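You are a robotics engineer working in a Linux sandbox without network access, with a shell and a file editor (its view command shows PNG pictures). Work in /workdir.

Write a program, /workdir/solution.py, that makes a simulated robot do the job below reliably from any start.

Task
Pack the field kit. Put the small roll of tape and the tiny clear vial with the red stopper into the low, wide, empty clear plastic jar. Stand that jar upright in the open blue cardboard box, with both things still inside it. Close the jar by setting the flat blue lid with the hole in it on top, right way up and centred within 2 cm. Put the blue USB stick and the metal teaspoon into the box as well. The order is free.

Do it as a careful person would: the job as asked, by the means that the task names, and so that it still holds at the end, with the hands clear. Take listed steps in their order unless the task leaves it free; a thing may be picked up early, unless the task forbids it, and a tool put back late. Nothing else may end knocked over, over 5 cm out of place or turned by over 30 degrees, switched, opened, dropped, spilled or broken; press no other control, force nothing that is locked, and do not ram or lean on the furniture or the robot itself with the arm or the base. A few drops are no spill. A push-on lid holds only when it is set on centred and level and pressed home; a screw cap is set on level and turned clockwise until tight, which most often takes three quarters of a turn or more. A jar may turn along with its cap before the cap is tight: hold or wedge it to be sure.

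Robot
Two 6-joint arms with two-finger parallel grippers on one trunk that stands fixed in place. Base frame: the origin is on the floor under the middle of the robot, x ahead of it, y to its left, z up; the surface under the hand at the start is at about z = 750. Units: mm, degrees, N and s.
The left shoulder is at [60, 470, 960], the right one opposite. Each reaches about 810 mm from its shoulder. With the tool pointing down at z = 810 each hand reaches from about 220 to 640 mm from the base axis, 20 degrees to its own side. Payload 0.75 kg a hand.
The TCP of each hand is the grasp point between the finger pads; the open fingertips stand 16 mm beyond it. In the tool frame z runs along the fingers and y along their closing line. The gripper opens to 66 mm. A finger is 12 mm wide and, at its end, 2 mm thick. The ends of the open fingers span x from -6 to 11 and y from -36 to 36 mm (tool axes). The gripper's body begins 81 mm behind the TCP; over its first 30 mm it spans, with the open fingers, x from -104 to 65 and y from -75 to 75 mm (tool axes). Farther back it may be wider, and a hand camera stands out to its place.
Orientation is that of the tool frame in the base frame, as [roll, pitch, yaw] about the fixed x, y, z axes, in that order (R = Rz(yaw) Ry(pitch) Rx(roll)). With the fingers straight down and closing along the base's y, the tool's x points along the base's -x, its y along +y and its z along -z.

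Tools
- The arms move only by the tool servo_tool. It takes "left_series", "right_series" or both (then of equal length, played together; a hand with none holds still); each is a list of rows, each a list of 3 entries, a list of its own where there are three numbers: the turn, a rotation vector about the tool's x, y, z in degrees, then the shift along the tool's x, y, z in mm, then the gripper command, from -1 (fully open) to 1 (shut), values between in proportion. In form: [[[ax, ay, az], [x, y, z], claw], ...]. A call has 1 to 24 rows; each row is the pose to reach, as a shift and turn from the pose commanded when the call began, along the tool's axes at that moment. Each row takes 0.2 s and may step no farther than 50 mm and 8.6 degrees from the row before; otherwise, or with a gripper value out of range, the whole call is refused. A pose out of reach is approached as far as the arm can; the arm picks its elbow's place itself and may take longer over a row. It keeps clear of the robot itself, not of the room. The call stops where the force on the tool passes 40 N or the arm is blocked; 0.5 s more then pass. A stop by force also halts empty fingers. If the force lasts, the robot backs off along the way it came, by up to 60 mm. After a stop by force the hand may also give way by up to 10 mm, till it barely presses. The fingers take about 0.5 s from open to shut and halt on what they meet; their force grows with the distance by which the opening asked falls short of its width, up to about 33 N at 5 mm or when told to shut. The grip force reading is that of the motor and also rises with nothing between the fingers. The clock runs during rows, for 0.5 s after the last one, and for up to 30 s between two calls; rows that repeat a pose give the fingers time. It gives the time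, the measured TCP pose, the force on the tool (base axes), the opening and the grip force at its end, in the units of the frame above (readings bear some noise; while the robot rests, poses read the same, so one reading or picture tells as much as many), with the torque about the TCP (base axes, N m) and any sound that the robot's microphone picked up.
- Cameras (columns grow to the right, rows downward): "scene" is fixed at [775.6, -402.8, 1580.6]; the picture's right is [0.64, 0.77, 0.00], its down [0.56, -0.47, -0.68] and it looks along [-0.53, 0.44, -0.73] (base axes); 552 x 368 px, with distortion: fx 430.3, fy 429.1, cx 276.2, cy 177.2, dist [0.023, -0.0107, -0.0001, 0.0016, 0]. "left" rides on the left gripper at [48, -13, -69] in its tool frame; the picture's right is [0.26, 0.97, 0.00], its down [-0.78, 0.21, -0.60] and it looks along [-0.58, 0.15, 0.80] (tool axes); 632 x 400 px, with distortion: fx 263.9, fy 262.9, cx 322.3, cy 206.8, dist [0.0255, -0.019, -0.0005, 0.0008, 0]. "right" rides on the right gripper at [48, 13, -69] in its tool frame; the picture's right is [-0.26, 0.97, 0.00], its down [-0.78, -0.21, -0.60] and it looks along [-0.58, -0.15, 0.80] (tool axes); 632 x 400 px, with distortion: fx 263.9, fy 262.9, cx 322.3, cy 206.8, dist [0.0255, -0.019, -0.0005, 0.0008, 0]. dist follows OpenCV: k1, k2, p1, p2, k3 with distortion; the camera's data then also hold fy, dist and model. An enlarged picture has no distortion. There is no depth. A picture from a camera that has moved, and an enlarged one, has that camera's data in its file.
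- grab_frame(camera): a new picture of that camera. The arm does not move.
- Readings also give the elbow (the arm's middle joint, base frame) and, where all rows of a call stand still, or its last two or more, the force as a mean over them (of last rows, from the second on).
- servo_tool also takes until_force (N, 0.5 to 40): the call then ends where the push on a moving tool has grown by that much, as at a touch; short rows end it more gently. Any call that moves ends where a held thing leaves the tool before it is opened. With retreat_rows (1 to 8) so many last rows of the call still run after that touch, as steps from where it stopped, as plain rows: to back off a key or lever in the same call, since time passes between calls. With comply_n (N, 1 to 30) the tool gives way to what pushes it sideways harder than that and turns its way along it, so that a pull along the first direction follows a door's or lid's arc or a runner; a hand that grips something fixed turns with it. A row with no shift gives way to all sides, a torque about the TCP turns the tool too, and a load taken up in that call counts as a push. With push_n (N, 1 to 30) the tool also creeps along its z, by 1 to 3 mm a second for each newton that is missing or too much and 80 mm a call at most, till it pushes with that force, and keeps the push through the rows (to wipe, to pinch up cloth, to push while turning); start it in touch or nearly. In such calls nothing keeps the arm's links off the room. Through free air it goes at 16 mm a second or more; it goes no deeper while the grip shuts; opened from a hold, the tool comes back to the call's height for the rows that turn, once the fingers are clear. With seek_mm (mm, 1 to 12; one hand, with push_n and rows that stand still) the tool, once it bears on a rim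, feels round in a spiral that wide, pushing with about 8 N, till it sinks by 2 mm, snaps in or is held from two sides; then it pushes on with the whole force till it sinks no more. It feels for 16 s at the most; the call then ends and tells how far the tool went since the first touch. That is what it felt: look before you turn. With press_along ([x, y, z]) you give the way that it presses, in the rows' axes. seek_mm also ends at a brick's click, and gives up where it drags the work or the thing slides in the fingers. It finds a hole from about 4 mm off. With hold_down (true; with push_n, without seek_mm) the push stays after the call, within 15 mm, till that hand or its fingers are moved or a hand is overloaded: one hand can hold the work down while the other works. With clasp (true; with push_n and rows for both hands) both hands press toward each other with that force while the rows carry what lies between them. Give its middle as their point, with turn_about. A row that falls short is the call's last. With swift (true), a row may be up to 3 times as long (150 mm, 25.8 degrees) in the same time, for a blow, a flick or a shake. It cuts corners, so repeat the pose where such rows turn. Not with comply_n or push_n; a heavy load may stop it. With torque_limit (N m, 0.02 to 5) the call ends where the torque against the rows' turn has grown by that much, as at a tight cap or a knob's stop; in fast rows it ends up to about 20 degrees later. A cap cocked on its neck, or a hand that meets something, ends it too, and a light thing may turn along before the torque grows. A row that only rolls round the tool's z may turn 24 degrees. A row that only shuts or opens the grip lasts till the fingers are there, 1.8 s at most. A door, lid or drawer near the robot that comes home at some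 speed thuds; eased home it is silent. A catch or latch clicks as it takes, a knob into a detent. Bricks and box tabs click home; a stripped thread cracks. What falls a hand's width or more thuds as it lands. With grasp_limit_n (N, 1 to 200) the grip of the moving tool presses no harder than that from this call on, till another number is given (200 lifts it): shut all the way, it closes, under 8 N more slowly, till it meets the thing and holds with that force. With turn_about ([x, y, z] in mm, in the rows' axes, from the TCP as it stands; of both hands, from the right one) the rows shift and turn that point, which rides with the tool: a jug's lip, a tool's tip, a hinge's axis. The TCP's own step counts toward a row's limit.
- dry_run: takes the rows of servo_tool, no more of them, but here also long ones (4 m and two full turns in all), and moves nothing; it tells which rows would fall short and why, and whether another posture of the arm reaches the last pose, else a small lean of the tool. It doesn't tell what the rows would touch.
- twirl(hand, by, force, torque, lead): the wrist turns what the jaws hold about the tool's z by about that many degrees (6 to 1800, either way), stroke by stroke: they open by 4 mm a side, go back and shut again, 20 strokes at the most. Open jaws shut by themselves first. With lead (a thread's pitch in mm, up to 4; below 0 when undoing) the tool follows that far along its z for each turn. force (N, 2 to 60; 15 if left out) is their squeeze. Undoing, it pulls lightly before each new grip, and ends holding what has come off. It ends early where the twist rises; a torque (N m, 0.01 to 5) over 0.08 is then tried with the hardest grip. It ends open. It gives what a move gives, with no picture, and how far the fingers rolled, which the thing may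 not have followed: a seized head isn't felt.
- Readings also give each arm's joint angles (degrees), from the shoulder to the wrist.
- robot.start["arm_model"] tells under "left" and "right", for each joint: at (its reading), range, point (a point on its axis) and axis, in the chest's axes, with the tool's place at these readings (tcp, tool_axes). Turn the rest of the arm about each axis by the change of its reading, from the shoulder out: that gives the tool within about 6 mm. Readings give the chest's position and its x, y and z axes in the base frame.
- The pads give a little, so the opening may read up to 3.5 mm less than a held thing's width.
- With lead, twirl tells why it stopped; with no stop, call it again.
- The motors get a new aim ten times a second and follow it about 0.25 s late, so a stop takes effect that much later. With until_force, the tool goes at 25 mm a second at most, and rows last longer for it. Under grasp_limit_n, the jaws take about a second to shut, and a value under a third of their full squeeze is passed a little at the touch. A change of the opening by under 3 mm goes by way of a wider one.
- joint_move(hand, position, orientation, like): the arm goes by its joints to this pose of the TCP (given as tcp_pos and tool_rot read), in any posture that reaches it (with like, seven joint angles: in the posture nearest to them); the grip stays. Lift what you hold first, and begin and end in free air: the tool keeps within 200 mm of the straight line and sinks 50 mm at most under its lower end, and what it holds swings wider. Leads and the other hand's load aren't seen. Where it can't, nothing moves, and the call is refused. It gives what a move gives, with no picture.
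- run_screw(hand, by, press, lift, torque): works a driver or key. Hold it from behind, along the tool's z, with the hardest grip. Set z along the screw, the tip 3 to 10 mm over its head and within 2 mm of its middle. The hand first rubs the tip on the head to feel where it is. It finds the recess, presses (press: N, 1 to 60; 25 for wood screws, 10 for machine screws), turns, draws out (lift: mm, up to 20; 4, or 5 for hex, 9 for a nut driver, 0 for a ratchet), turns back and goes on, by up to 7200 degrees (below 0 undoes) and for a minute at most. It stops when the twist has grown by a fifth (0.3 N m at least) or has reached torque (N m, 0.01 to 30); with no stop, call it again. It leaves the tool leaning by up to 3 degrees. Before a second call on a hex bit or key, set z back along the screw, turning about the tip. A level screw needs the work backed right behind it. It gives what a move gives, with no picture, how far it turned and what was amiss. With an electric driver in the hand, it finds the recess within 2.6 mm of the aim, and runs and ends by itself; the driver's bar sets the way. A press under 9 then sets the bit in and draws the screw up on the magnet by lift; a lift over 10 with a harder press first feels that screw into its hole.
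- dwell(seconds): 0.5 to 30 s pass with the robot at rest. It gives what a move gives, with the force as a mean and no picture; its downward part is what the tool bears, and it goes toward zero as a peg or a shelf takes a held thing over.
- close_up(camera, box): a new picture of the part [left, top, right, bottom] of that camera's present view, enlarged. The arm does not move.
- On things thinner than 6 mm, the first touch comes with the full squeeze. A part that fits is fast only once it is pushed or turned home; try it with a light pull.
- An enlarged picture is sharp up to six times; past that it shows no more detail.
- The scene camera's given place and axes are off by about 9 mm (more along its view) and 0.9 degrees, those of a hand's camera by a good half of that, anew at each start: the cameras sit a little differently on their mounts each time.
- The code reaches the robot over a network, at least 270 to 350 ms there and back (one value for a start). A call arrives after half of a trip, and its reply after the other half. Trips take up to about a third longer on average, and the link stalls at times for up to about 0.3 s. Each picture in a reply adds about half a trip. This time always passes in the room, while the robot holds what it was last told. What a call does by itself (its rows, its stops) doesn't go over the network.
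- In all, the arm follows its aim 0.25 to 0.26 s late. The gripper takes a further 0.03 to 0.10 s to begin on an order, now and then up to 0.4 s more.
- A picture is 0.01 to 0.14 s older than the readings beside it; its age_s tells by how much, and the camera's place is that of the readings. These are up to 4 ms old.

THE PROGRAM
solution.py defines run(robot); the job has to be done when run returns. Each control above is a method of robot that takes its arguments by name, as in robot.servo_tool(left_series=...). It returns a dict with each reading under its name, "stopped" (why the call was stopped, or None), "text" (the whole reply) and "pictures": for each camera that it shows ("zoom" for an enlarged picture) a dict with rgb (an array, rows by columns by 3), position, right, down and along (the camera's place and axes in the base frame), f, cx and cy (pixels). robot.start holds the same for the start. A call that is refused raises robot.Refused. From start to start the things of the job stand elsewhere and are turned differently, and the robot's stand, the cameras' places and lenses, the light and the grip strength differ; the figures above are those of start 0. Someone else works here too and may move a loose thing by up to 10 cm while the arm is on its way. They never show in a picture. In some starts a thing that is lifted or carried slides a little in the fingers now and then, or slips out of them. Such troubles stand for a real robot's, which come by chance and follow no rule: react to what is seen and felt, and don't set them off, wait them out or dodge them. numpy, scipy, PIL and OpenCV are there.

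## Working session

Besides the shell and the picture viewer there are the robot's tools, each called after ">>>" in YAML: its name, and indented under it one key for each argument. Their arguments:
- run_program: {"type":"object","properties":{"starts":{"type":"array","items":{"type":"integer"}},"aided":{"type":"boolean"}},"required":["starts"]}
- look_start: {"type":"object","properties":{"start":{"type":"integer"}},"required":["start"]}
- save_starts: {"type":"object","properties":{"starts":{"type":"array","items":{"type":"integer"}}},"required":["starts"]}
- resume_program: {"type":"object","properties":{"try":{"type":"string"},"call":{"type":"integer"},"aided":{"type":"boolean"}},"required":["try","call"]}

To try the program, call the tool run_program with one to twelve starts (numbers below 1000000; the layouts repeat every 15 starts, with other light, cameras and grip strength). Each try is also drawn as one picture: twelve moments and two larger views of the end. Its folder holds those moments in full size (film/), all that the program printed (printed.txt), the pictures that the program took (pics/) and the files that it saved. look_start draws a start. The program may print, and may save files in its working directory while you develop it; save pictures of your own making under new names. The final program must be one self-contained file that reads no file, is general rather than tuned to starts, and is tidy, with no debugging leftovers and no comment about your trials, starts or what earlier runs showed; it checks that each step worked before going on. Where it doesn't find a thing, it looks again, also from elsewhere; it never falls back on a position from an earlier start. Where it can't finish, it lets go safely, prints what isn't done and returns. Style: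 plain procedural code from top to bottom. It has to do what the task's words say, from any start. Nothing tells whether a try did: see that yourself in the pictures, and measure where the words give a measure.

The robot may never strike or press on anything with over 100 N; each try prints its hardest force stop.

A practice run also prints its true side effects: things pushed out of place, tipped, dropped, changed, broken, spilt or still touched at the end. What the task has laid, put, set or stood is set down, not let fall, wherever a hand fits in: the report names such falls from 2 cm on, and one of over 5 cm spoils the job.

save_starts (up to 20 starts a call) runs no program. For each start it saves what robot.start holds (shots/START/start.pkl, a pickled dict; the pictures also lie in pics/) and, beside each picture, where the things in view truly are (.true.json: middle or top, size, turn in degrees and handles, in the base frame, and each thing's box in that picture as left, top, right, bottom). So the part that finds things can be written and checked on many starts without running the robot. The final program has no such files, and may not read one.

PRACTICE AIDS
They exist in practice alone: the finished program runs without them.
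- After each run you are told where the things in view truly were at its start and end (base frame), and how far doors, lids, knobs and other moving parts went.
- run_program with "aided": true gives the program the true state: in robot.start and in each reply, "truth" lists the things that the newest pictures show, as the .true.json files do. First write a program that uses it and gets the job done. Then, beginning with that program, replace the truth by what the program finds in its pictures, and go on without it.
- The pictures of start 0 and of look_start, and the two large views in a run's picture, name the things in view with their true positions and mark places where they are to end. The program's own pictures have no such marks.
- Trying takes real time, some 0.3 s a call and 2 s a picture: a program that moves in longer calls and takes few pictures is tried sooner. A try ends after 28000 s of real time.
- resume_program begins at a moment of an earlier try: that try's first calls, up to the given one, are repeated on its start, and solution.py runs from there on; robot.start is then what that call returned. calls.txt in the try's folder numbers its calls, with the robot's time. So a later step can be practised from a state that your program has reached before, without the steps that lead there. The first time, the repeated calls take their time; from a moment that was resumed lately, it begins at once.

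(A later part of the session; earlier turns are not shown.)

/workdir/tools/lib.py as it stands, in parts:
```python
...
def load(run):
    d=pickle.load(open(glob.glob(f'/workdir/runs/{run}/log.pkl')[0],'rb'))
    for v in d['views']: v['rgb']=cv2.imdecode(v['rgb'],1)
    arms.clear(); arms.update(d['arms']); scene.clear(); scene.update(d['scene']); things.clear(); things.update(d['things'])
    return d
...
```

View /workdir/view/a.png

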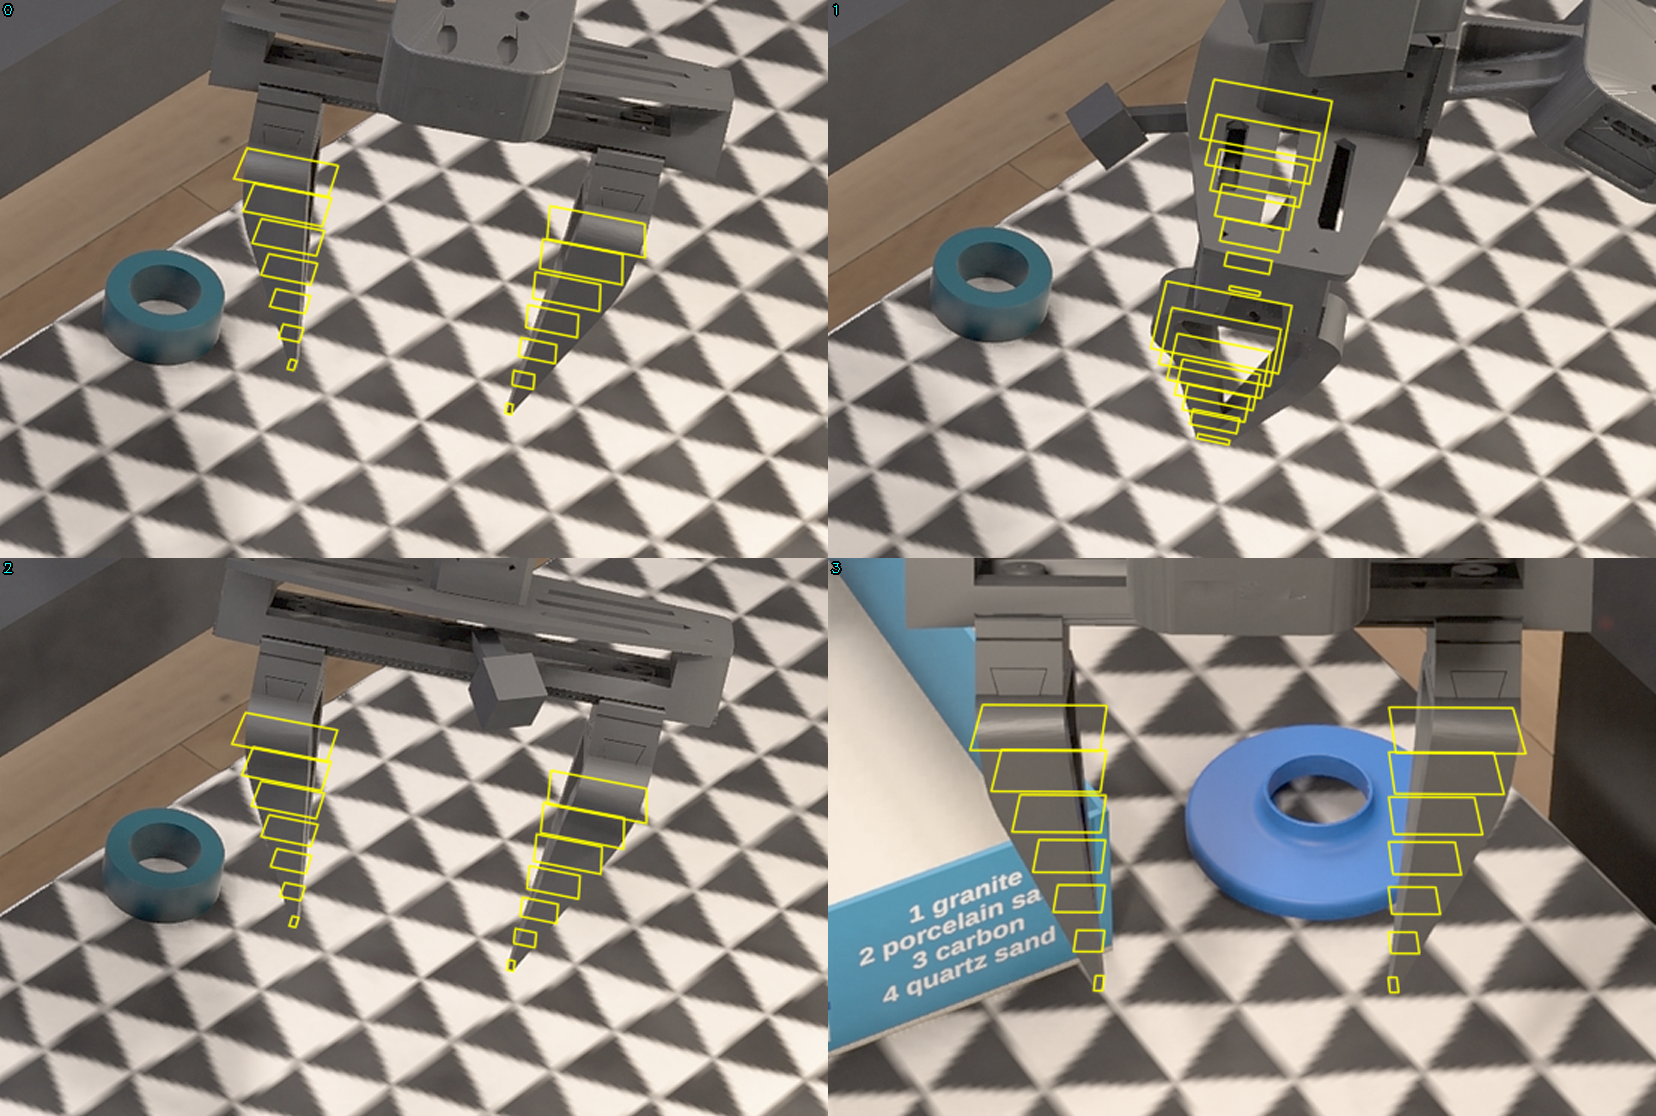

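```bash
cd /workdir && ls -la . src tools runs shots && cat src/a_head.py src/b_cam.py
```

```text
.:
total 68
drwxr-xr-x 10 agent agent  4096 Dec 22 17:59 .
drwxr-xr-x 22 root  root   4096 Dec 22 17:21 ..
drwxr-xr-x  2 agent agent  4096 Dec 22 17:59 __pycache__
drwxr-xr-x  2 agent agent  4096 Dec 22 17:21 pics
drwxr-xr-x  7 agent agent  4096 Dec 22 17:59 runs
drwxr-xr-x 17 agent agent  4096 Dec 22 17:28 shots
-rw-r--r--  1 agent agent 25014 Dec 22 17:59 solution.py
drwxr-xr-x  2 agent agent  4096 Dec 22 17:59 src
drwxr-xr-x  3 agent agent  4096 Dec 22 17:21 start0
drwxr-xr-x  2 agent agent  4096 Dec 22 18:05 tools
drwxr-xr-x  2 agent agent  4096 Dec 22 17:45 view

runs:
total 28
drwxr-xr-x  7 agent agent 4096 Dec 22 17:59 .
drwxr-xr-x 10 agent agent 4096 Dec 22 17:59 ..
drwxr-xr-x  4 agent agent 4096 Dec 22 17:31 002_start0
drwxr-xr-x  4 agent agent 4096 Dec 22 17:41 003_start0
drwxr-xr-x  4 agent agent 4096 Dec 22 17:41 003_start8
drwxr-xr-x  4 agent agent 4096 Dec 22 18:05 004_start0
drwxr-xr-x  4 agent agent 4096 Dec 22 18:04 004_start3

shots:
total 68
drwxr-xr-x 17 agent agent 4096 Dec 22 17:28 .
drwxr-xr-x 10 agent agent 4096 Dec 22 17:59 ..
drwxr-xr-x  3 agent agent 4096 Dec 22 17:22 0
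drwxr-xr-x  3 agent agent 4096 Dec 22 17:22 1
drwxr-xr-x  3 agent agent 4096 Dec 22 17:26 10
drwxr-xr-x  3 agent agent 4096 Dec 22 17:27 11
drwxr-xr-x  3 agent agent 4096 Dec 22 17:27 12
drwxr-xr-x  3 agent agent 4096 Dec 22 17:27 13
drwxr-xr-x  3 agent agent 4096 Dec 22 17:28 14
drwxr-xr-x  3 agent agent 4096 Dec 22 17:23 2
drwxr-xr-x  3 agent agent 4096 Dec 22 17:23 3
drwxr-xr-x  3 agent agent 4096 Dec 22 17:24 4
drwxr-xr-x  3 agent agent 4096 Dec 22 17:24 5
drwxr-xr-x  3 agent agent 4096 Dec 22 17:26 6
drwxr-xr-x  3 agent agent 4096 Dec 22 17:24 7
drwxr-xr-x  3 agent agent 4096 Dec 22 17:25 8
drwxr-xr-x  3 agent agent 4096 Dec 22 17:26 9

src:
total 44
drwxr-xr-x  2 agent agent 4096 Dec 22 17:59 .
drwxr-xr-x 10 agent agent 4096 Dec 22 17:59 ..
-rw-r--r--  1 agent agent 4180 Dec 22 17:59 a_head.py
-rw-r--r--  1 agent agent 4047 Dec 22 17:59 b_cam.py
-rw-r--r--  1 agent agent 4230 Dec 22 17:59 c_move.py
-rw-r--r--  1 agent agent 8745 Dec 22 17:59 d_cal.py
-rw-r--r--  1 agent agent  755 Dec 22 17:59 y_begin.py

tools:
total 68
drwxr-xr-x  2 agent agent 4096 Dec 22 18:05 .
drwxr-xr-x 10 agent agent 4096 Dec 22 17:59 ..
-rwxr-xr-x  1 agent agent  262 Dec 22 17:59 build.sh
-rw-r--r--  1 agent agent 1664 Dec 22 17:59 dbg_tail.py
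-rw-r--r--  1 agent agent 1393 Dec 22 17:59 exp3.py
-rw-r--r--  1 agent agent 3029 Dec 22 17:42 geo.py
-rw-r--r--  1 agent agent  990 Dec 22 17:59 lib.py
-rw-r--r--  1 agent agent  940 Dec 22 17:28 montage.py
-rw-r--r--  1 agent agent 3881 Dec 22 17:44 reg.py
-rw-r--r--  1 agent agent 1306 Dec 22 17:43 t1.py
-rw-r--r--  1 agent agent 1793 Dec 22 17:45 t2.py
-rw-r--r--  1 agent agent 1435 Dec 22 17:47 t3.py
-rw-r--r--  1 agent agent 2063 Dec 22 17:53 t4.py
-rw-r--r--  1 agent agent 1779 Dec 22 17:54 t5.py
-rw-r--r--  1 agent agent 1316 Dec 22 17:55 t6.py
-rw-r--r--  1 agent agent 1268 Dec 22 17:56 t7.py
-rw-r--r--  1 agent agent  728 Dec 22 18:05 t8.py
"""Packs the field kit: jar into the box, tape and vial into the jar, stick and spoon into the box, lid on the jar.

The arms and cameras are first calibrated against each other on the triangles of the tablecloth. After that every
thing is found by fitting its shape in the pictures, looked at again just before it is gripped and while it is held,
and checked where it has been set down. Units are mm and degrees, places are in the base frame.
"""
import cv2
import numpy as np
from scipy.optimize import least_squares
from scipy.spatial import cKDTree
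from scipy.spatial.transform import Rotation

TABLE = 750.0
WORK_AREA = (150, 780, -560, 560)
UP = np.array([0.0, 0.0, 1.0])
TIP = np.array([3.0, 0.0, 16.0])  # the middle between the fingertips' ends, in the tool frame
SIDE = {"left": 1, "right": -1}

# What is learnt while the program runs.
arms = {}
scene = {}
things = {}


# ---------------------------------------------------------------- geometry

def turn(axis, degrees):
    """Rotation matrices about the base axis 0, 1 or 2, for one angle or an array of them."""
    a = np.radians(np.asarray(degrees, float))
    i, j = (axis + 1) % 3, (axis + 2) % 3
    R = np.zeros(a.shape + (3, 3))
    R[..., axis, axis] = 1
    R[..., i, i] = R[..., j, j] = np.cos(a)
    R[..., j, i] = np.sin(a)
    R[..., i, j] = -np.sin(a)
    return R


def from_vector(degrees):
    return Rotation.from_rotvec(degrees, degrees=True).as_matrix()


def to_vector(R):
    return Rotation.from_matrix(R).as_rotvec(degrees=True)


def length(v):
    return np.linalg.norm(v, axis=-1)


def bearing(v):
    return np.degrees(np.arctan2(v[..., 1], v[..., 0]))


def wrap(degrees):
    return (degrees + 180) % 360 - 180


def shoulder(hand):
    return np.array([60.0, 470.0 * SIDE[hand], 960.0])


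def forward(hand, q):
    """TCP and tool axes for the joint angles: heading, shoulder, elbow, forearm roll, wrist pitch, tool roll."""
    q = np.asarray(q, float)
    upper = turn(2, q[..., 0]) @ turn(1, q[..., 1])
    fore = upper @ turn(1, q[..., 2] - 90)
    R = fore @ turn(0, q[..., 3]) @ turn(1, q[..., 4]) @ turn(0, q[..., 5]) @ turn(1, 90)
    return shoulder(hand) + upper @ [60.0, 0.0, 300.0] + 300 * fore[..., 0] + 200 * R[..., 2], R


def inverse(hand, p, R):
    """Joint angles, elbow up, for TCP poses. Beyond its reach the arm comes out stretched."""
    wrist = p - 200 * R[..., 2] - shoulder(hand)
    upper, bend, d = np.hypot(60, 300), np.degrees(np.arctan2(60, 300)), length(wrist)
    elbow = np.degrees(np.arccos(np.clip((d * d - upper ** 2 - 300 ** 2) / (600 * upper), -1, 1)))
    lift = np.degrees(np.arccos(np.clip((d * d + upper ** 2 - 300 ** 2) / (2 * d * upper), -1, 1)))
    q = [bearing(wrist), np.degrees(np.arccos(wrist[..., 2] / d)) - lift - bend, elbow + bend]
    M = np.swapaxes(turn(2, q[0]) @ turn(1, q[1] + q[2] - 90), -1, -2) @ R @ turn(1, -90)
    q += [np.degrees(np.arctan2(M[..., 1, 0], -M[..., 2, 0])), np.degrees(np.arccos(np.clip(M[..., 0, 0], -1, 1))),
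          np.degrees(np.arctan2(M[..., 0, 1], M[..., 0, 2]))]
    return np.stack(q, -1)


def true_tool(hand, q, error):
    """The true TCP and tool axes at the joint readings q.

    error holds the offsets of the six joints, the shift (3) and tilt (2) of the arm's foot, and the shift (3) and
    turn (3) of the camera on its mount.
    """
    tcp, tool = forward(hand, q + error[:6])
    tilt = from_vector([error[9], error[10], 0])
    return shoulder(hand) + error[6:9] + (tcp - shoulder(hand)) @ tilt.T, tilt @ tool


def joints_for(hand, p, R):
    """The joint readings at which the tool is truly at these poses."""
    error = arms[hand]["error"]
    tilt = from_vector([error[9], error[10], 0])
    return inverse(hand, (p - shoulder(hand) - error[6:9]) @ tilt + shoulder(hand), tilt.T @ R) - error[:6]


def within_reach(q):
    return np.all((q > [-120, -60, 30, -80, 14, -168]) & (q < [120, 66, 168, 80, 118, 168]), -1)


def pointing(heading, lean=0.0, spin=0.0):
    """Tool axes with the fingers down, their ends leaning toward the heading, spun about their own axis."""
    return turn(2, heading) @ turn(1, -np.asarray(lean, float)) @ turn(2, spin) @ turn(1, 180)


# ---------------------------------------------------------------- cameras

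def as_given(picture):
    """A view: the picture with its lens and with the camera's place as the robot gives it."""
    R = Rotation.from_matrix(np.array([picture[k] for k in ("right", "down", "along")], float).T).as_matrix()
    K = np.array([[picture["f"], 0, picture["cx"]], [0, picture.get("fy", picture["f"]), picture["cy"]], [0, 0, 1.0]])
    return {"rgb": picture["rgb"], "K": K, "dist": np.array(picture.get("dist", np.zeros(5)), float),
            "p": np.array(picture["position"], float), "R": R}


def read_joints(hand, view):
    """The joint readings at which a hand's view, as given, was taken."""
    p, R = arms[hand]["mount"]
    tool = view["R"] @ R.T
    return inverse(hand, view["p"] - tool @ p, tool)


def hand_camera(hand, q, error):
    """True place and axes of a hand's camera at the joint readings q."""
    tcp, tool = true_tool(hand, q, error)
    p, R = arms[hand]["mount"]
    return tcp + tool @ (p + error[11:14]), tool @ from_vector(error[14:17]) @ R


def scene_camera(error):
    return scene["p"] + error[:3], from_vector(error[3:]) @ scene["R"]


def corrected(camera, picture):
    view = as_given(picture)
    view["camera"] = camera
    if camera == "scene":
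        view["p"], view["R"] = scene_camera(scene["error"])
    else:
        view["q"] = read_joints(camera, view)
        view["p"], view["R"] = hand_camera(camera, view["q"], arms[camera]["error"])
    return view


def photo(robot, camera):
    return corrected(camera, robot.grab_frame(camera=camera)["pictures"][camera])


def enlarged(robot, camera, box):
    return corrected(camera, robot.close_up(camera=camera, box=[int(v) for v in box])["pictures"]["zoom"])


def scene_tiles(robot):
    """Threefold enlargements of all parts of the scene picture that show the work area."""
    height, width = scene["view"]["rgb"].shape[:2]
    uv = project(scene["view"], grid(WORK_AREA, TABLE, 20))
    boxes = [[width * i // 3, height * j // 3, width * (i + 1) // 3, height * (j + 1) // 3]
             for j in range(3) for i in range(3)]
    return [enlarged(robot, "scene", b) for b in boxes if np.all((uv > b[:2]) & (uv < b[2:]), -1).sum() > 3]


def project(view, points):
    """Pixels of points; those far outside the lens's field land far outside the picture."""
    d = (np.asarray(points, float) - view["p"]) @ view["R"]
    x, y = d[..., 0] / np.maximum(d[..., 2], 1e-3), d[..., 1] / np.maximum(d[..., 2], 1e-3)
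    k1, k2, p1, p2 = view["dist"][:4]
    r2 = x * x + y * y
    g = 1 + k1 * r2 + k2 * r2 * r2
    uv = np.stack([x * g + 2 * p1 * x * y + p2 * (r2 + 2 * x * x), y * g + 2 * p2 * x * y + p1 * (r2 + 2 * y * y)], -1)
    return np.where((r2 < 3)[..., None], uv * view["K"].diagonal()[:2] + view["K"][:2, 2], -9999)


def in_picture(view, uv, margin=0):
    height, width = view["rgb"].shape[:2]
    return np.all((uv >= margin) & (uv <= [width - 1 - margin, height - 1 - margin]), -1)


def on_level(p, rays, z):
    """Where rays from the point p meet the level z."""
    return p + rays * ((z - p[..., 2]) / np.minimum(rays[..., 2], -1e-3))[..., None]


def grid(window, z, step=1.0):
    """Points on the level z over a window (x from, x to, y from, y to); rows run along x."""
    x, y = np.meshgrid(np.arange(window[0], window[1], step), np.arange(window[2], window[3], step), indexing="ij")
    return np.stack([x, y, np.full_like(x, z)], -1)


def sample(views, points):
    """The colours at an array of points (rows by columns by 3), and where any of the views holds them."""
    colours = np.zeros(points.shape, np.float32)
    seen = np.zeros(points.shape[:2], bool)
    for view in views:
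        uv = project(view, points).astype(np.float32)
        inside = in_picture(view, uv)
        colours[inside] = cv2.remap(view["rgb"], uv[..., 0], uv[..., 1], cv2.INTER_LINEAR)[inside]
        seen |= inside
    return colours, seen


def disc(diameter):
    return cv2.getStructuringElement(cv2.MORPH_ELLIPSE, (diameter, diameter))
```

```bash
cd /workdir && cat src/c_move.py src/d_cal.py src/y_begin.py
```

```text
# ---------------------------------------------------------------- moving the soft arms

def note(reply):
    """Keeps the readings of a reply."""
    for hand, arm in arms.items():
        arm["read"] = (np.array(reply[hand + "_tcp_pos"], float),
                       Rotation.from_euler("xyz", reply[hand + "_tool_rot"], degrees=True).as_matrix())
        arm["q"] = inverse(hand, *arm["read"])
        arm["width"] = reply[hand + "_grip_width"]


def where(hand):
    return true_tool(hand, arms[hand]["q"], arms[hand]["error"])


def go_by_joints(robot, hand, p, R):
    """An absolute command, after which the commanded pose is known again."""
    angles = Rotation.from_matrix(R).as_euler("xyz", degrees=True)
    note(robot.joint_move(hand=hand, position=[float(v) for v in p], orientation=[float(v) for v in angles]))
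    arms[hand].update(command=inverse(hand, p, R), lost=False)


def play(robot, hand, commands, **options):
    """Sends joint commands as rows of tool poses. False if the arm was stopped."""
    arm = arms[hand]
    for first in range(0, len(commands), 24):
        p0, R0 = forward(hand, arm["command"])
        ps, Rs = forward(hand, commands[first:first + 24])
        rows = [[to_vector(R0.T @ R).tolist(), ((p - p0) @ R0).tolist(), arm["claw"]] for p, R in zip(ps, Rs)]
        reply = robot.servo_tool(**{hand + "_series": rows}, **options)
        note(reply)
        arm["command"] = commands[first:first + 24][-1]
        if reply["stopped"]:
            arm.update(command=arm["q"] - arm["lag"].mean(0), lost=True)
            return False
    return True


def straight_path(hand, p, R, speed):
    """Joint readings, one set for each row, along a straight line on which a held thing stays level."""
    p0, R0 = where(hand)
    change = joints_for(hand, p, R) - arms[hand]["q"]
    rough_yaw = change[0] - change[5]
    twist = R @ R0.T
    yaw = rough_yaw + wrap(np.degrees(np.arctan2(twist[1, 0] - twist[0, 1], twist[0, 0] + twist[1, 1])) - rough_yaw)
    tilt = to_vector(turn(2, -yaw) @ twist)
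    rows = int(max(2, np.ceil(1.5 * max(length(p - p0) / speed, np.hypot(yaw, length(tilt)) / min(6, speed / 3)))))
    t = np.linspace(0, 1, rows + 1)[1:]
    t = t * t * (3 - 2 * t)
    return joints_for(hand, p0 + t[:, None] * (p - p0), turn(2, yaw * t) @ from_vector(t[:, None] * tilt) @ R0)


def follow(robot, hand, path, touching):
    """Leads each joint by the lag that its friction causes, and ends with the commands that keep it at rest."""
    arm = arms[hand]
    resting = arm["lag"].mean(0)
    lag, way, last, commands = arm["q"] - arm["command"], np.zeros(6), arm["q"], []
    for q in path:
        moving = np.abs(q - last) > 0.04
        way = np.where(moving, np.sign(q - last), way)
        last = np.where(moving, q, last)
        wanted = np.where(way > 0, arm["lag"][0], np.where(way < 0, arm["lag"][1], lag))
        lag = lag + np.clip(wanted - lag, -1.2, 1.2)
        commands.append(q - lag)
    commands += [path[-1] - wanted] * 3 + [path[-1] - resting]
    moved = np.abs(path[-1] - path[max(0, len(path) - 6)]) + np.abs(path[-1] - arm["q"]) / 4 > 0.3
    if not play(robot, hand, np.array(commands)):
        return False
    short = arm["q"] - path[-1]
    if not touching and np.abs(short).max() < 1.2:
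        arm["lag"] += 0.4 * short * moved * [way > 0, way < 0]
    return True


def move(robot, hand, p, R=None, speed=35.0, within=None, touching=False):
    """Takes the tool truly to a pose, at up to speed mm a row. Returns how far it ends from there."""
    R = where(hand)[1] if R is None else R
    for _ in range(4):
        if not follow(robot, hand, straight_path(hand, p, R, speed), touching):
            break
        if within is None or length(where(hand)[0] - p) < within:
            break
    return length(where(hand)[0] - p)


def set_fingers(robot, hand, opening, **options):
    """Opens or shuts the fingers where they are. Returns the opening that they read."""
    arms[hand]["claw"] = float(np.clip(1 - opening / 33, -1, 1))
    play(robot, hand, np.array([arms[hand]["command"]] * 5), **options)
    return arms[hand]["width"]


def parking_pose(hand):
    return np.array([230.0, 470.0 * SIDE[hand], 960.0]), pointing(0.0)


# ---------------------------------------------------------------- calibration on the cloth

def cloth_levels(grey, seen):
    """The local brightness of the cloth's black and of its white, in a top view with 1 mm to the pixel."""
    patch = np.ones((25, 25), np.uint8)
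    black = cv2.morphologyEx(np.where(seen, grey, 255).astype(np.float32), cv2.MORPH_OPEN, patch)
    return cv2.blur(black, (15, 15)), cv2.blur(cv2.morphologyEx(grey, cv2.MORPH_CLOSE, patch), (15, 15))


def cloth_triangles(rgb, seen, window):
    """The middles of the whole black triangles in a top view of the window."""
    grey = cv2.GaussianBlur(rgb.mean(2), (0, 0), 0.7)
    black, white = cloth_levels(grey, seen)
    dark = ((grey < 0.55 * black + 0.45 * white) | ~seen).astype(np.uint8)
    cores = cv2.erode(cv2.morphologyEx(dark, cv2.MORPH_OPEN, disc(7)), np.ones((3, 3), np.uint8))
    count, labels, stats, middles = cv2.connectedComponentsWithStats(cores, connectivity=4)
    coloured = cv2.blur(np.ptp(rgb, axis=2) / np.maximum(white, 20), (3, 3)) > 0.33
    foreign = cv2.dilate((coloured | ~seen).astype(np.uint8), np.ones((7, 7), np.uint8))
    whole = np.bincount(labels.ravel(), foreign.ravel(), count) == 0
    whole &= (stats[:, 4] > 170) & (stats[:, 4] < 420) & (stats[:, 2:4].max(1) < 33) & (stats[:, 2:4].min(1) > 14)
    return middles[whole, ::-1] + [window[0], window[2]]


def triangles_under_hand(view):
    height = view["p"][2] - TABLE
    reach = min(450, 3 * height)
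    window = (view["p"][0] - reach, view["p"][0] + reach, view["p"][1] - reach, view["p"][1] + reach)
    points = grid(window, TABLE)
    rgb, seen = sample([view], points)
    seen &= ((points - view["p"]) @ view["R"][:, 2]) ** 2 < 3 * height * view["K"][0, 0]
    return cloth_triangles(rgb * seen[..., None], seen, window)


def bend_onto(points, seed, tree):
    """Warps points onto the nearest ones of the tree by a homography that is grown outward from one seed."""
    origin = points[seed].copy()
    at = (points - origin) / 100
    spread = length(at) * 100
    for radius, gate in ((45, 10), (70, 8), (100, 7), (140, 6), (200, 5), (300, 4), (900, 3), (900, 2), (900, 1.5)):
        gap, nearest = tree.query(at * 100 + origin)
        weight = (spread < radius) * (gap < 1.5 * gate) / np.hypot(1, 3 * gap / gate)
        x, y, one, zero = at[:, 0], at[:, 1], np.ones(len(at)), np.zeros(len(at))
        A = np.stack([np.stack([x, y, one, zero, zero, zero, -x * x, -x * y], 1),
                      np.stack([zero, zero, zero, x, y, one, -x * y, -y * y], 1)], 1) * weight[:, None, None]
        b = ((tree.data[nearest] - origin) / 100 - at) * weight[:, None]
        A = A.reshape(-1, 8)
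        h = np.linalg.solve(A.T @ A + np.diag([1, 1, 0.1, 1, 1, 0.1, 4, 4]) * 0.02, A.T @ b.ravel())
        warped = np.c_[at, one] @ (np.eye(3) + np.append(h, 0).reshape(3, 3)).T
        at = warped[:, :2] / warped[:, 2:]
    return tree.query(at * 100 + origin)


def match_cloth(view):
    """Pairs the triangles in a hand's view with those of the map. The cloth's waves tell the right pairing."""
    points = triangles_under_hand(view)
    if len(points) < 15:
        return None
    p, R = scene_camera(scene["error"])
    tree = cKDTree(on_level(p, scene["triangles"] @ R.T, TABLE)[:, :2])
    mapped = tree.query(points)[0] < 22
    company = mapped * ((length(points[:, None] - points) < 70) & mapped).sum(1)
    seed = np.argmax(company / (1 + length(points - view["p"][:2]) / (view["p"][2] - TABLE)))
    trials = [bend_onto(points + tree.data[k] - points[seed], seed, tree)
              for k in tree.query_ball_point(points[seed], 65)]
    scores = np.array([np.exp(-0.5 * (gap / 0.5) ** 2).sum() for gap, _ in trials] + [0, 0])
    if scores.max() < max(12, 1.35 * np.sort(scores)[-2]):
        return None
    gap, nearest = trials[np.argmax(scores)]
    good = gap < 1.2
    rays = (np.c_[points[good], np.full(good.sum(), TABLE)] - view["p"]) @ view["R"]
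    return {"hand": view["camera"], "q": view["q"], "rays": rays, "scene_rays": scene["triangles"][nearest[good]]}


def fingertips_in_camera(hand, views):
    """Where the middle between the open fingertips lies in the camera's axes, from their outline in the views."""
    whites = [view["rgb"].mean(2) / np.percentile(view["rgb"].mean(2), 85) for view in views]
    backdrop = cv2.GaussianBlur(np.minimum(np.max(whites, 0), 0.8).astype(np.float32), (0, 0), 0.8)
    corners = np.array([[-3.8, 2], [-1.7, 16], [8, 16], [12.9, 2]])
    rim, outward = [], []
    for a, b in zip(corners, corners[1:]):
        normal = np.array([a[1] - b[1], 0, b[0] - a[0]]) / length(b - a)
        for x, z in np.linspace(a, b, 12)[1:-1]:
            rim += [[x, -33, z], [x, 33, z]]
            outward += [normal, normal]
    rim, outward = np.array(rim), np.array(outward)
    error, (p, R) = arms[hand]["error"], arms[hand]["mount"]
    lens = dict(views[0], p=p + error[11:14], R=from_vector(error[14:17]) @ R)
    for step in (1.0, 0.25):
        shifts = np.stack(np.meshgrid(*[np.arange(-8, 9) * step] * 3), -1).reshape(-1, 1, 3)
        contrast = 0
        for sign in (1, -1):
            uv = project(lens, rim - shifts + sign * (0.3 + step) * outward).astype(np.float32)
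            contrast = contrast + sign * cv2.remap(backdrop, uv[..., 0], uv[..., 1], cv2.INTER_LINEAR).mean(1)
        lens["p"] = lens["p"] + shifts[np.argmax(contrast), 0]
    return (TIP - lens["p"]) @ lens["R"] if contrast.max() > 0.2 else None


def split_errors(errors):
    return {"scene": errors[:6], "left": errors[6:23], "right": errors[23:]}


def cloth_misfit(errors, pair):
    """How far apart, on the table, a hand's camera and the scene camera put the same triangles."""
    p, R = hand_camera(pair["hand"], pair["q"], errors[pair["hand"]])
    scene_p, scene_R = scene_camera(errors["scene"])
    return (on_level(p, pair["rays"] @ R.T, TABLE) - on_level(scene_p, pair["scene_rays"] @ scene_R.T, TABLE))[:, :2]


def fit_calibration():
    """Fits the errors of both arms and all cameras to the paired triangles and the fingertips seen so far."""
    usual = np.array([8, 8, 8, 0.7, 0.7, 0.7] + [1, 1, 1, 2.5, 2.5, 2.5, 1, 1, 1, 0.3, 0.3, 4, 4, 4, 0.3, 0.3, 0.3] * 2)

    def residuals(vector):
        errors = split_errors(vector)
        parts = [vector / usual / 3]
        for pair in scene["pairs"]:
            nearness = np.minimum(1, (pair["rays"][:, 2:] / 250) ** -2)
            parts.append((2 * nearness * cloth_misfit(errors, pair)).ravel())
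        for hand, arm in arms.items():
            if arm["tips"] is not None:
                (p, R), error = arm["mount"], errors[hand]
                parts += [p + error[11:14] + from_vector(error[14:17]) @ R @ arm["tips"] - TIP] * 8
        return np.concatenate(parts)

    start = np.r_[scene["error"], arms["left"]["error"], arms["right"]["error"]]
    errors = split_errors(least_squares(residuals, start, loss="soft_l1", x_scale=usual, max_nfev=40).x)
    scene["error"], arms["left"]["error"], arms["right"]["error"] = errors["scene"], errors["left"], errors["right"]
    scene["view"]["p"], scene["view"]["R"] = scene_camera(scene["error"])
    misfits = [np.median(length(cloth_misfit(errors, pair))) for pair in scene["pairs"]]
    if misfits and max(misfits) > 2:
        del scene["pairs"][int(np.argmax(misfits))]
        fit_calibration()


def map_cloth(robot):
    """Keeps the scene camera's rays to the cloth's triangles."""
    window = (130, 900, -750, 800)
    middles = cloth_triangles(*sample(scene_tiles(robot), grid(window, TABLE)), window)
    scene["triangles"] = (np.c_[middles, np.full(len(middles), TABLE)] - scene["p"]) @ scene["R"]


def calibrate(robot, hand):
    """Looks at the cloth from varied postures, and from spare ones too where few of the pictures can be paired."""
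    postures = [(290, 330, 900, 0, 0), (280, 330, 860, 0, -70), (330, 220, 860, 0, 70), (330, 110, 880, 15, -20),
                (340, -10, 890, 25, 140), (460, 200, 880, 10, 155), (420, 260, 900, -15, -140),
                (330, 300, 930, -15, -30), (380, 120, 920, 5, -110), (300, 180, 930, 0, 20), (420, 330, 900, 0, -90)]
    views, paired = [], 0
    for x, y, z, lean, spin in postures:
        p = np.array([x, y * SIDE[hand], z], float)
        move(robot, hand, p, pointing(bearing(p - shoulder(hand)), lean, spin * SIDE[hand]))
        views.append(photo(robot, hand))
        pair = match_cloth(views[-1])
        if pair:
            scene["pairs"].append(pair)
            paired += 1
        if paired >= 6 and len(views) >= 7:
            break
    fit_calibration()
    arms[hand]["tips"] = fingertips_in_camera(hand, views)
    fit_calibration()
    return sum(pair["hand"] == hand for pair in scene["pairs"]) >= 3


def begin(robot):
    """Takes in the start, parks both arms and maps the cloth."""
    view = as_given(robot.start["pictures"]["scene"])
    scene.update(view=view, p=view["p"], R=view["R"], error=np.zeros(6), pairs=[])
    for hand in SIDE:
        lag = np.array([[-0.17, 0.1, -0.17, -0.1, -0.25, -0.2], [0.17, 2.2, 0.8, 0.1, 0.35, 0.2]])
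        arms[hand] = {"error": np.zeros(17), "tips": None, "lag": lag, "claw": -1.0}
    note(robot.start)
    for hand, arm in arms.items():
        view, (p, R) = as_given(robot.start["pictures"][hand]), arm["read"]
        arm["mount"] = (view["p"] - p) @ R, R.T @ view["R"]
    for hand in SIDE:
        go_by_joints(robot, hand, *parking_pose(hand))
    note(robot.dwell(seconds=1.0))
    map_cloth(robot)
```

```bash
cd /workdir && cat tools/build.sh tools/dbg_tail.py tools/lib.py tools/exp3.py tools/montage.py; ls shots/0 shots/0/pics; cat shots/0/pics/*scene*.true.json | head -c 6000
```

```text
#!/bin/bash
cd /workdir
case "$1" in
 final) cat src/[a-z]_*.py > solution.py;;
 dev) cat src/[a-z]_*.py tools/dbg_tail.py $2 > solution.py;;
 *) cat src/[a-y]_*.py $1 tools/dbg_tail.py > solution.py;;
esac
python3 -m py_compile solution.py && wc -l solution.py

# ================= development only =================
import pickle as _pickle, time as _time, copy as _copy
_LOG=[]; _VIEWS=[]; _TRUTH={}; _ROBOT=[None]
def _wrap_views():
    global corrected
    inner=corrected
    def logged(camera,picture):
        v=inner(camera,picture)
        import inspect
        st=[f.function for f in inspect.stack()[1:7]]
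        _VIEWS.append(dict(v,n=len(_VIEWS),stack=st,truth=_copy.deepcopy(_TRUTH),tools={h:(where(h),arms[h]['width']) for h in arms},things=_copy.deepcopy(things),time=_TRUTH.get('_t')))
        return v
    corrected=logged
class _Spy:
    def __init__(s,r): s.r=r; s.start=r.start; s.Refused=r.Refused; s.calls=0; s._t(r.start)
    def _t(s,rep):
        if 'time_s' in rep: _TRUTH['_t']=rep['time_s']
        for t in rep.get('truth',[]) or []: _TRUTH[t['name']]=dict(t,at=s.calls)
    def __getattr__(s,n):
        f=getattr(s.r,n)
        def g(**kw):
            rep=f(**kw); s.calls+=1; s._t(rep)
            if rep.get('stopped'): print('   !! stopped',s.calls,n,rep['stopped'])
            for k in rep:
                if 'sound' in k or 'short' in k or 'hear' in k: print('   !!',s.calls,k,rep[k])
            _LOG.append((n,{k:v for k,v in kw.items() if 'series' not in k},rep.get('text')))
            return rep
        return g
_run=run
def run(robot):
    np.set_printoptions(precision=1,suppress=True,linewidth=200,floatmode='fixed')
    _wrap_views(); spy=_Spy(robot); _ROBOT[0]=spy
    try: _run(spy)
    finally:
        for v in _VIEWS: v['rgb']=cv2.imencode('.png',v['rgb'])[1]
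        _pickle.dump(dict(views=_VIEWS,log=_LOG,arms=arms,scene=scene,things=things),open('log.pkl','wb'))
import glob,pickle,json,sys,os
sys.path.insert(0,'/workdir/tools')
from montage import montage
for f in sorted(glob.glob('/workdir/src/[a-y]_*.py')): exec(compile(open(f).read(),f,'exec'))
np.set_printoptions(precision=1,suppress=True,linewidth=200,floatmode='fixed')
def load(run):
    d=pickle.load(open(glob.glob(f'/workdir/runs/{run}/log.pkl')[0],'rb'))
    for v in d['views']: v['rgb']=cv2.imdecode(v['rgb'],1)
    arms.clear(); arms.update(d['arms']); scene.clear(); scene.update(d['scene']); things.clear(); things.update(d['things'])
    return d
def recal(v):
    if v['camera']=='scene': v['p'],v['R']=scene_camera(scene['error'])
    else: v['p'],v['R']=hand_camera(v['camera'],v['q'],arms[v['camera']]['error'])
    return v
def show(name,im): cv2.imwrite(f'/workdir/view/{name}.png',np.clip(im,0,255).astype(np.uint8)[:,:,::-1])
def tile(ims,cols,scale=1.0,labels=None): return montage([np.ascontiguousarray(np.clip(i,0,255).astype(np.uint8)) for i in ims],cols,scale,labels)
def run(robot):
    begin(robot)
    inner=globals()['follow']
    def fol(robot,hand,path,touching):
        r=inner(robot,hand,path,touching); p=true_tool(hand,path[-1],arms[hand]['error'])[0]
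        print('   move',hand,len(path),p,'err',where(hand)[0]-p,'dq',(arms[hand]['q']-path[-1]).round(2).tolist()); return r
    globals()['follow']=fol
    for hand in ('right','left'):
        print(hand,calibrate(robot,hand),[len(p['rays']) for p in scene['pairs']],arms[hand]['tips'],arms[hand]['error'],scene['error'])
        move(robot,hand,*parking_pose(hand))
    E=dict(scene=scene['error'],left=arms['left']['error'],right=arms['right']['error'])
    print(np.array([np.median(length(cloth_misfit(E,p))) for p in scene['pairs']]))
    hand='left'; tip=np.array([380,230,850.])
    d=scene['view']['p']-tip; b=bearing(d); el=np.degrees(np.arctan2(d[2],np.hypot(d[0],d[1])))
    for yaw,lean in ((b,25),(b+90,0),(b+180,-25)):
        R=pointing(yaw,lean); p=tip-R@TIP
        if not within_reach(joints_for(hand,p,R)): print('skip',yaw,joints_for(hand,p,R)); continue
        move(robot,hand,p,R,within=0.7)
        u,v=project(scene['view'],tip-R[:,2]*35)
        enlarged(robot,'scene',[u-55,v-37,u+55,v+37])
    for z in (800,860,830,840,835,832,870):
        p=np.array([380,230,z]); move(robot,hand,p,pointing(-30.),speed=15,within=0.7)
    print(arms[hand]['lag'].round(2).tolist())
import sys, cv2, numpy as np
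def montage(files, cols, scale=1.0, labels=None):
    ims=[cv2.imread(f) if isinstance(f,str) else f for f in files]
    h=max(i.shape[0] for i in ims); w=max(i.shape[1] for i in ims)
    h=int(h*scale); w=int(w*scale)
    rows=(len(ims)+cols-1)//cols
    M=np.zeros((rows*h,cols*w,3),np.uint8)
    for k,i in enumerate(ims):
        s=min(h/i.shape[0],w/i.shape[1])
        j=cv2.resize(i,None,fx=s,fy=s,interpolation=cv2.INTER_CUBIC if s>1 else cv2.INTER_AREA)[:h,:w].copy()
        lab=labels[k] if labels else (files[k][-28:] if isinstance(files[k],str) else str(k))
        cv2.putText(j,lab,(3,14),0,0.45,(0,0,0),3);cv2.putText(j,lab,(3,14),0,0.45,(0,255,255),1)
        M[(k//cols)*h:(k//cols)*h+j.shape[0],(k%cols)*w:(k%cols)*w+j.shape[1]]=j
    return M
if __name__=='__main__':
    out=sys.argv[1]; cols=int(sys.argv[2]); scale=float(sys.argv[3])
    cv2.imwrite(out,montage(sys.argv[4:],cols,scale))
shots/0:
pics
start.pkl

shots/0/pics:
000_left.json
000_left.png
000_left.true.json
000_right.json
000_right.png
000_right.true.json
000_scene.json
000_scene.png
000_scene.true.json
{"time_s": 0.0, "things": [{"name": "tape roll", "centre": [248.0, 276.0, 759.0], "size": [43.0, 43.0, 18.0], "yaw": 101.0, "tilt": 0, "foot_top_z": [750.0, 768.0], "box": [329, 148, 346, 163]}, {"name": "collecting jar", "centre": [615.0, 232.0, 778.0], "size": [72.0, 72.0, 50.0], "yaw": -90.0, "tilt": 0, "foot_top_z": [753.0, 803.0], "box": [428, 226, 467, 266]}, {"name": "small vial", "centre": [535.0, 196.0, 757.0], "size": [8.0, 8.0, 42.0], "yaw": 0.0, "tilt": 89, "foot_top_z": [753.0, 762.0]}, {"name": "kit box inside", "top": [323.0, -43.0, 752.0], "size": [188.0, 108.0], "yaw": 174.0}, {"name": "jar lid", "centre": [345.0, 117.0, 757.0], "size": [76.0, 76.0, 15.0], "yaw": -82.0, "tilt": 0,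 "foot_top_z": [750.0, 765.0], "box": [305, 195, 337, 221]}, {"name": "usb stick", "centre": [425.0, 70.0, 754.0], "size": [58.0, 18.0, 9.0], "yaw": -107.0, "tilt": 0, "foot_top_z": [750.0, 759.0], "box": [318, 231, 343, 245]}, {"name": "open kit box", "centre": [323.0, -43.0, 776.0], "size": [200.0, 120.0, 52.0], "yaw": 174.0, "tilt": 0, "foot_top_z": [750.0, 802.0], "box": [218, 186, 314, 283]}, {"name": "teaspoon", "centre": [282.0, -271.0, 757.0], "size": [140.0, 29.0, 14.0], "yaw": -101.0, "tilt": 0, "foot_top_z": [750.0, 764.0], "handles": [[285.0, -252.0, 757.0]], "box": [137, 268, 201, 299]}, {"name": "vial stopper", "centre": [535.0, 221.0, 758.0], "size": [9.0, 9.0, 8.0], "yaw": 0.0, "tilt": 90, "foot_top_z": [753.0, 762.0], "box": [408, 229, 414, 234]}, {"name": "porcelain sand sachet", "centre": [575.0, 310.0, 758.0], "corners": [[613.0, 316.0, 756.0], [570.0, 349.0, 756.0], [534.0, 309.0, 757.0], [575.0, 269.0, 756.0]], "top_z": 765.0, "box": [433, 211, 473, 234]}, {"name": "foam disc", "centre": [583.0, 36.0, 767.0], "size": [26.0, 25.0, 4.0], "yaw": 83.0, "tilt": 74, "foot_top_z": [755.0, 780.0], "box": [370, 286, 380, 297]}, {"name": "filter tube", "centre": [598.0, 34.0, 769.0], "size": [33.0, 33.0, 59.0], "yaw": 83.0, "tilt": 90, "foot_top_z": [750.0, 788.0], "box": [366, 282, 397, 312]}, {"name": "quartz sand sachet", "centre": [591.0, 99.0, 759.0], "corners": [[628.0, 101.0, 756.0], [583.0, 137.0, 757.0], [558.0, 85.0, 756.0], [600.0, 58.0, 756.0]], "top_z": 767.0, "box": [378, 264, 418, 302]}]}
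```

View /workdir/start0/pics/000_scene.png

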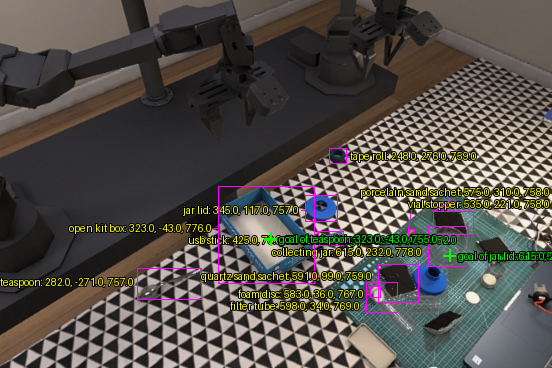

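```bash
cd /workdir && ls view runs/004_start0 runs/004_start0/film; python3 - <<'E'
import json,glob
for s in range(15):
    T={}
    for f in glob.glob(f'shots/{s}/pics/*.true.json'):
        for t in json.load(open(f))['things']: T[t['name']]=t
    def g(n):
        t=T.get(n)
        return '-' if not t else '(%d,%d;%d)'%(t['centre'][0],t['centre'][1],t.get('yaw',0))
    print(s,*[n.split()[-1]+g(n) for n in ['open kit box','collecting jar','tape roll','jar lid','usb stick','teaspoon','small vial','funnel']])
print(list(T))
E
```

```text
runs/004_start0:
calls.txt
film
film.png
log.pkl
pics
printed.txt
solution.py

runs/004_start0/film:
00_0s.png
01_22s.png
02_39s.png
03_63s.png
04_84s.png
05_99s.png
06_124s.png
07_146s.png
08_177s.png
09_212s.png
10_237s.png
11_267s.png

view:
a.png
b.png
ba0.pkl
ba8.pkl
c.png
reg0.pkl
reg8.pkl
0 box(323,-43;174) jar(615,232;-90) roll(248,276;101) lid(345,117;-82) stick(425,70;-107) teaspoon(282,-271;-101) vial(535,196;0) funnel-
1 box(349,42;-177) jar(615,232;-90) roll(308,304;21) lid(357,197;-67) stick(470,233;-18) teaspoon(395,-204;-138) vial(535,196;0) funnel-
2 box(298,-40;111) jar(565,232;-90) roll(253,366;81) lid(311,156;-130) stick(423,148;91) teaspoon(285,-264;-98) vial(485,196;0) funnel-
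3 box(408,16;87) jar(615,232;-90) roll(257,348;-74) lid(279,107;-9) stick(422,232;173) teaspoon(298,-177;-31) vial(535,196;0) funnel(637,148;-90)
4 box(330,-70;0) jar(565,182;-90) roll(281,307;-116) lid(297,131;49) stick(304,43;-159) teaspoon(368,-191;175) vial(485,146;0) funnel(587,98;-90)
5 box(325,-168;-91) jar(565,132;-90) roll(303,262;63) lid(262,43;-126) stick(403,123;-29) teaspoon(285,-360;-95) vial- funnel(587,48;-90)
6 box(277,-144;-2) jar(565,132;-90) roll(234,261;-41) lid(264,108;-141) stick(424,-42;79) teaspoon(207,-314;-66) vial- funnel-
7 box(341,-72;-163) jar(565,182;-90) roll(277,331;-70) lid(333,92;-17) stick(393,181;21) teaspoon(319,-220;-155) vial- funnel-
8 box(401,-88;2) jar(615,132;-90) roll(420,253;133) lid(266,40;-22) stick(466,68;92) teaspoon(427,-276;126) vial(535,96;0) funnel-
9 box(315,-61;-8) jar(565,182;-90) roll(263,331;179) lid(367,106;129) stick(368,206;103) teaspoon(252,-300;-26) vial(485,146;0) funnel-
10 box(325,-74;11) jar(565,182;-90) roll(392,132;151) lid(228,75;-111) stick(376,54;-180) teaspoon(308,-220;-26) vial(485,146;0) funnel-
11 box(372,11;0) jar(615,232;-90) roll(456,413;103) lid(372,141;-178) stick(480,234;-44) teaspoon(397,-175;-85) vial(535,196;0) funnel-
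12 box(323,-129;171) jar(565,182;-90) roll(240,244;152) lid(295,142;158) stick(399,128;141) teaspoon(408,-259;11) vial(485,146;0) funnel(587,98;-90)
13 box(326,-56;167) jar(565,182;-90) roll(358,114;90) lid(271,107;-148) stick(396,183;-152) teaspoon(341,-252;157) vial(485,146;0) funnel-
14 box(330,-70;0) jar(565,182;-90) roll(276,250;-7) lid(254,134;-120) stick(349,182;114) teaspoon(260,-322;41) vial(485,146;0) funnel-
['tape roll', 'collecting jar', 'small vial', 'kit box inside', 'jar lid', 'usb stick', 'open kit box', 'teaspoon', 'foam disc', 'filter tube', 'filter pad', 'lamp head', 'quartz sand sachet', 'enamel dish', 'porcelain sand sachet']
```

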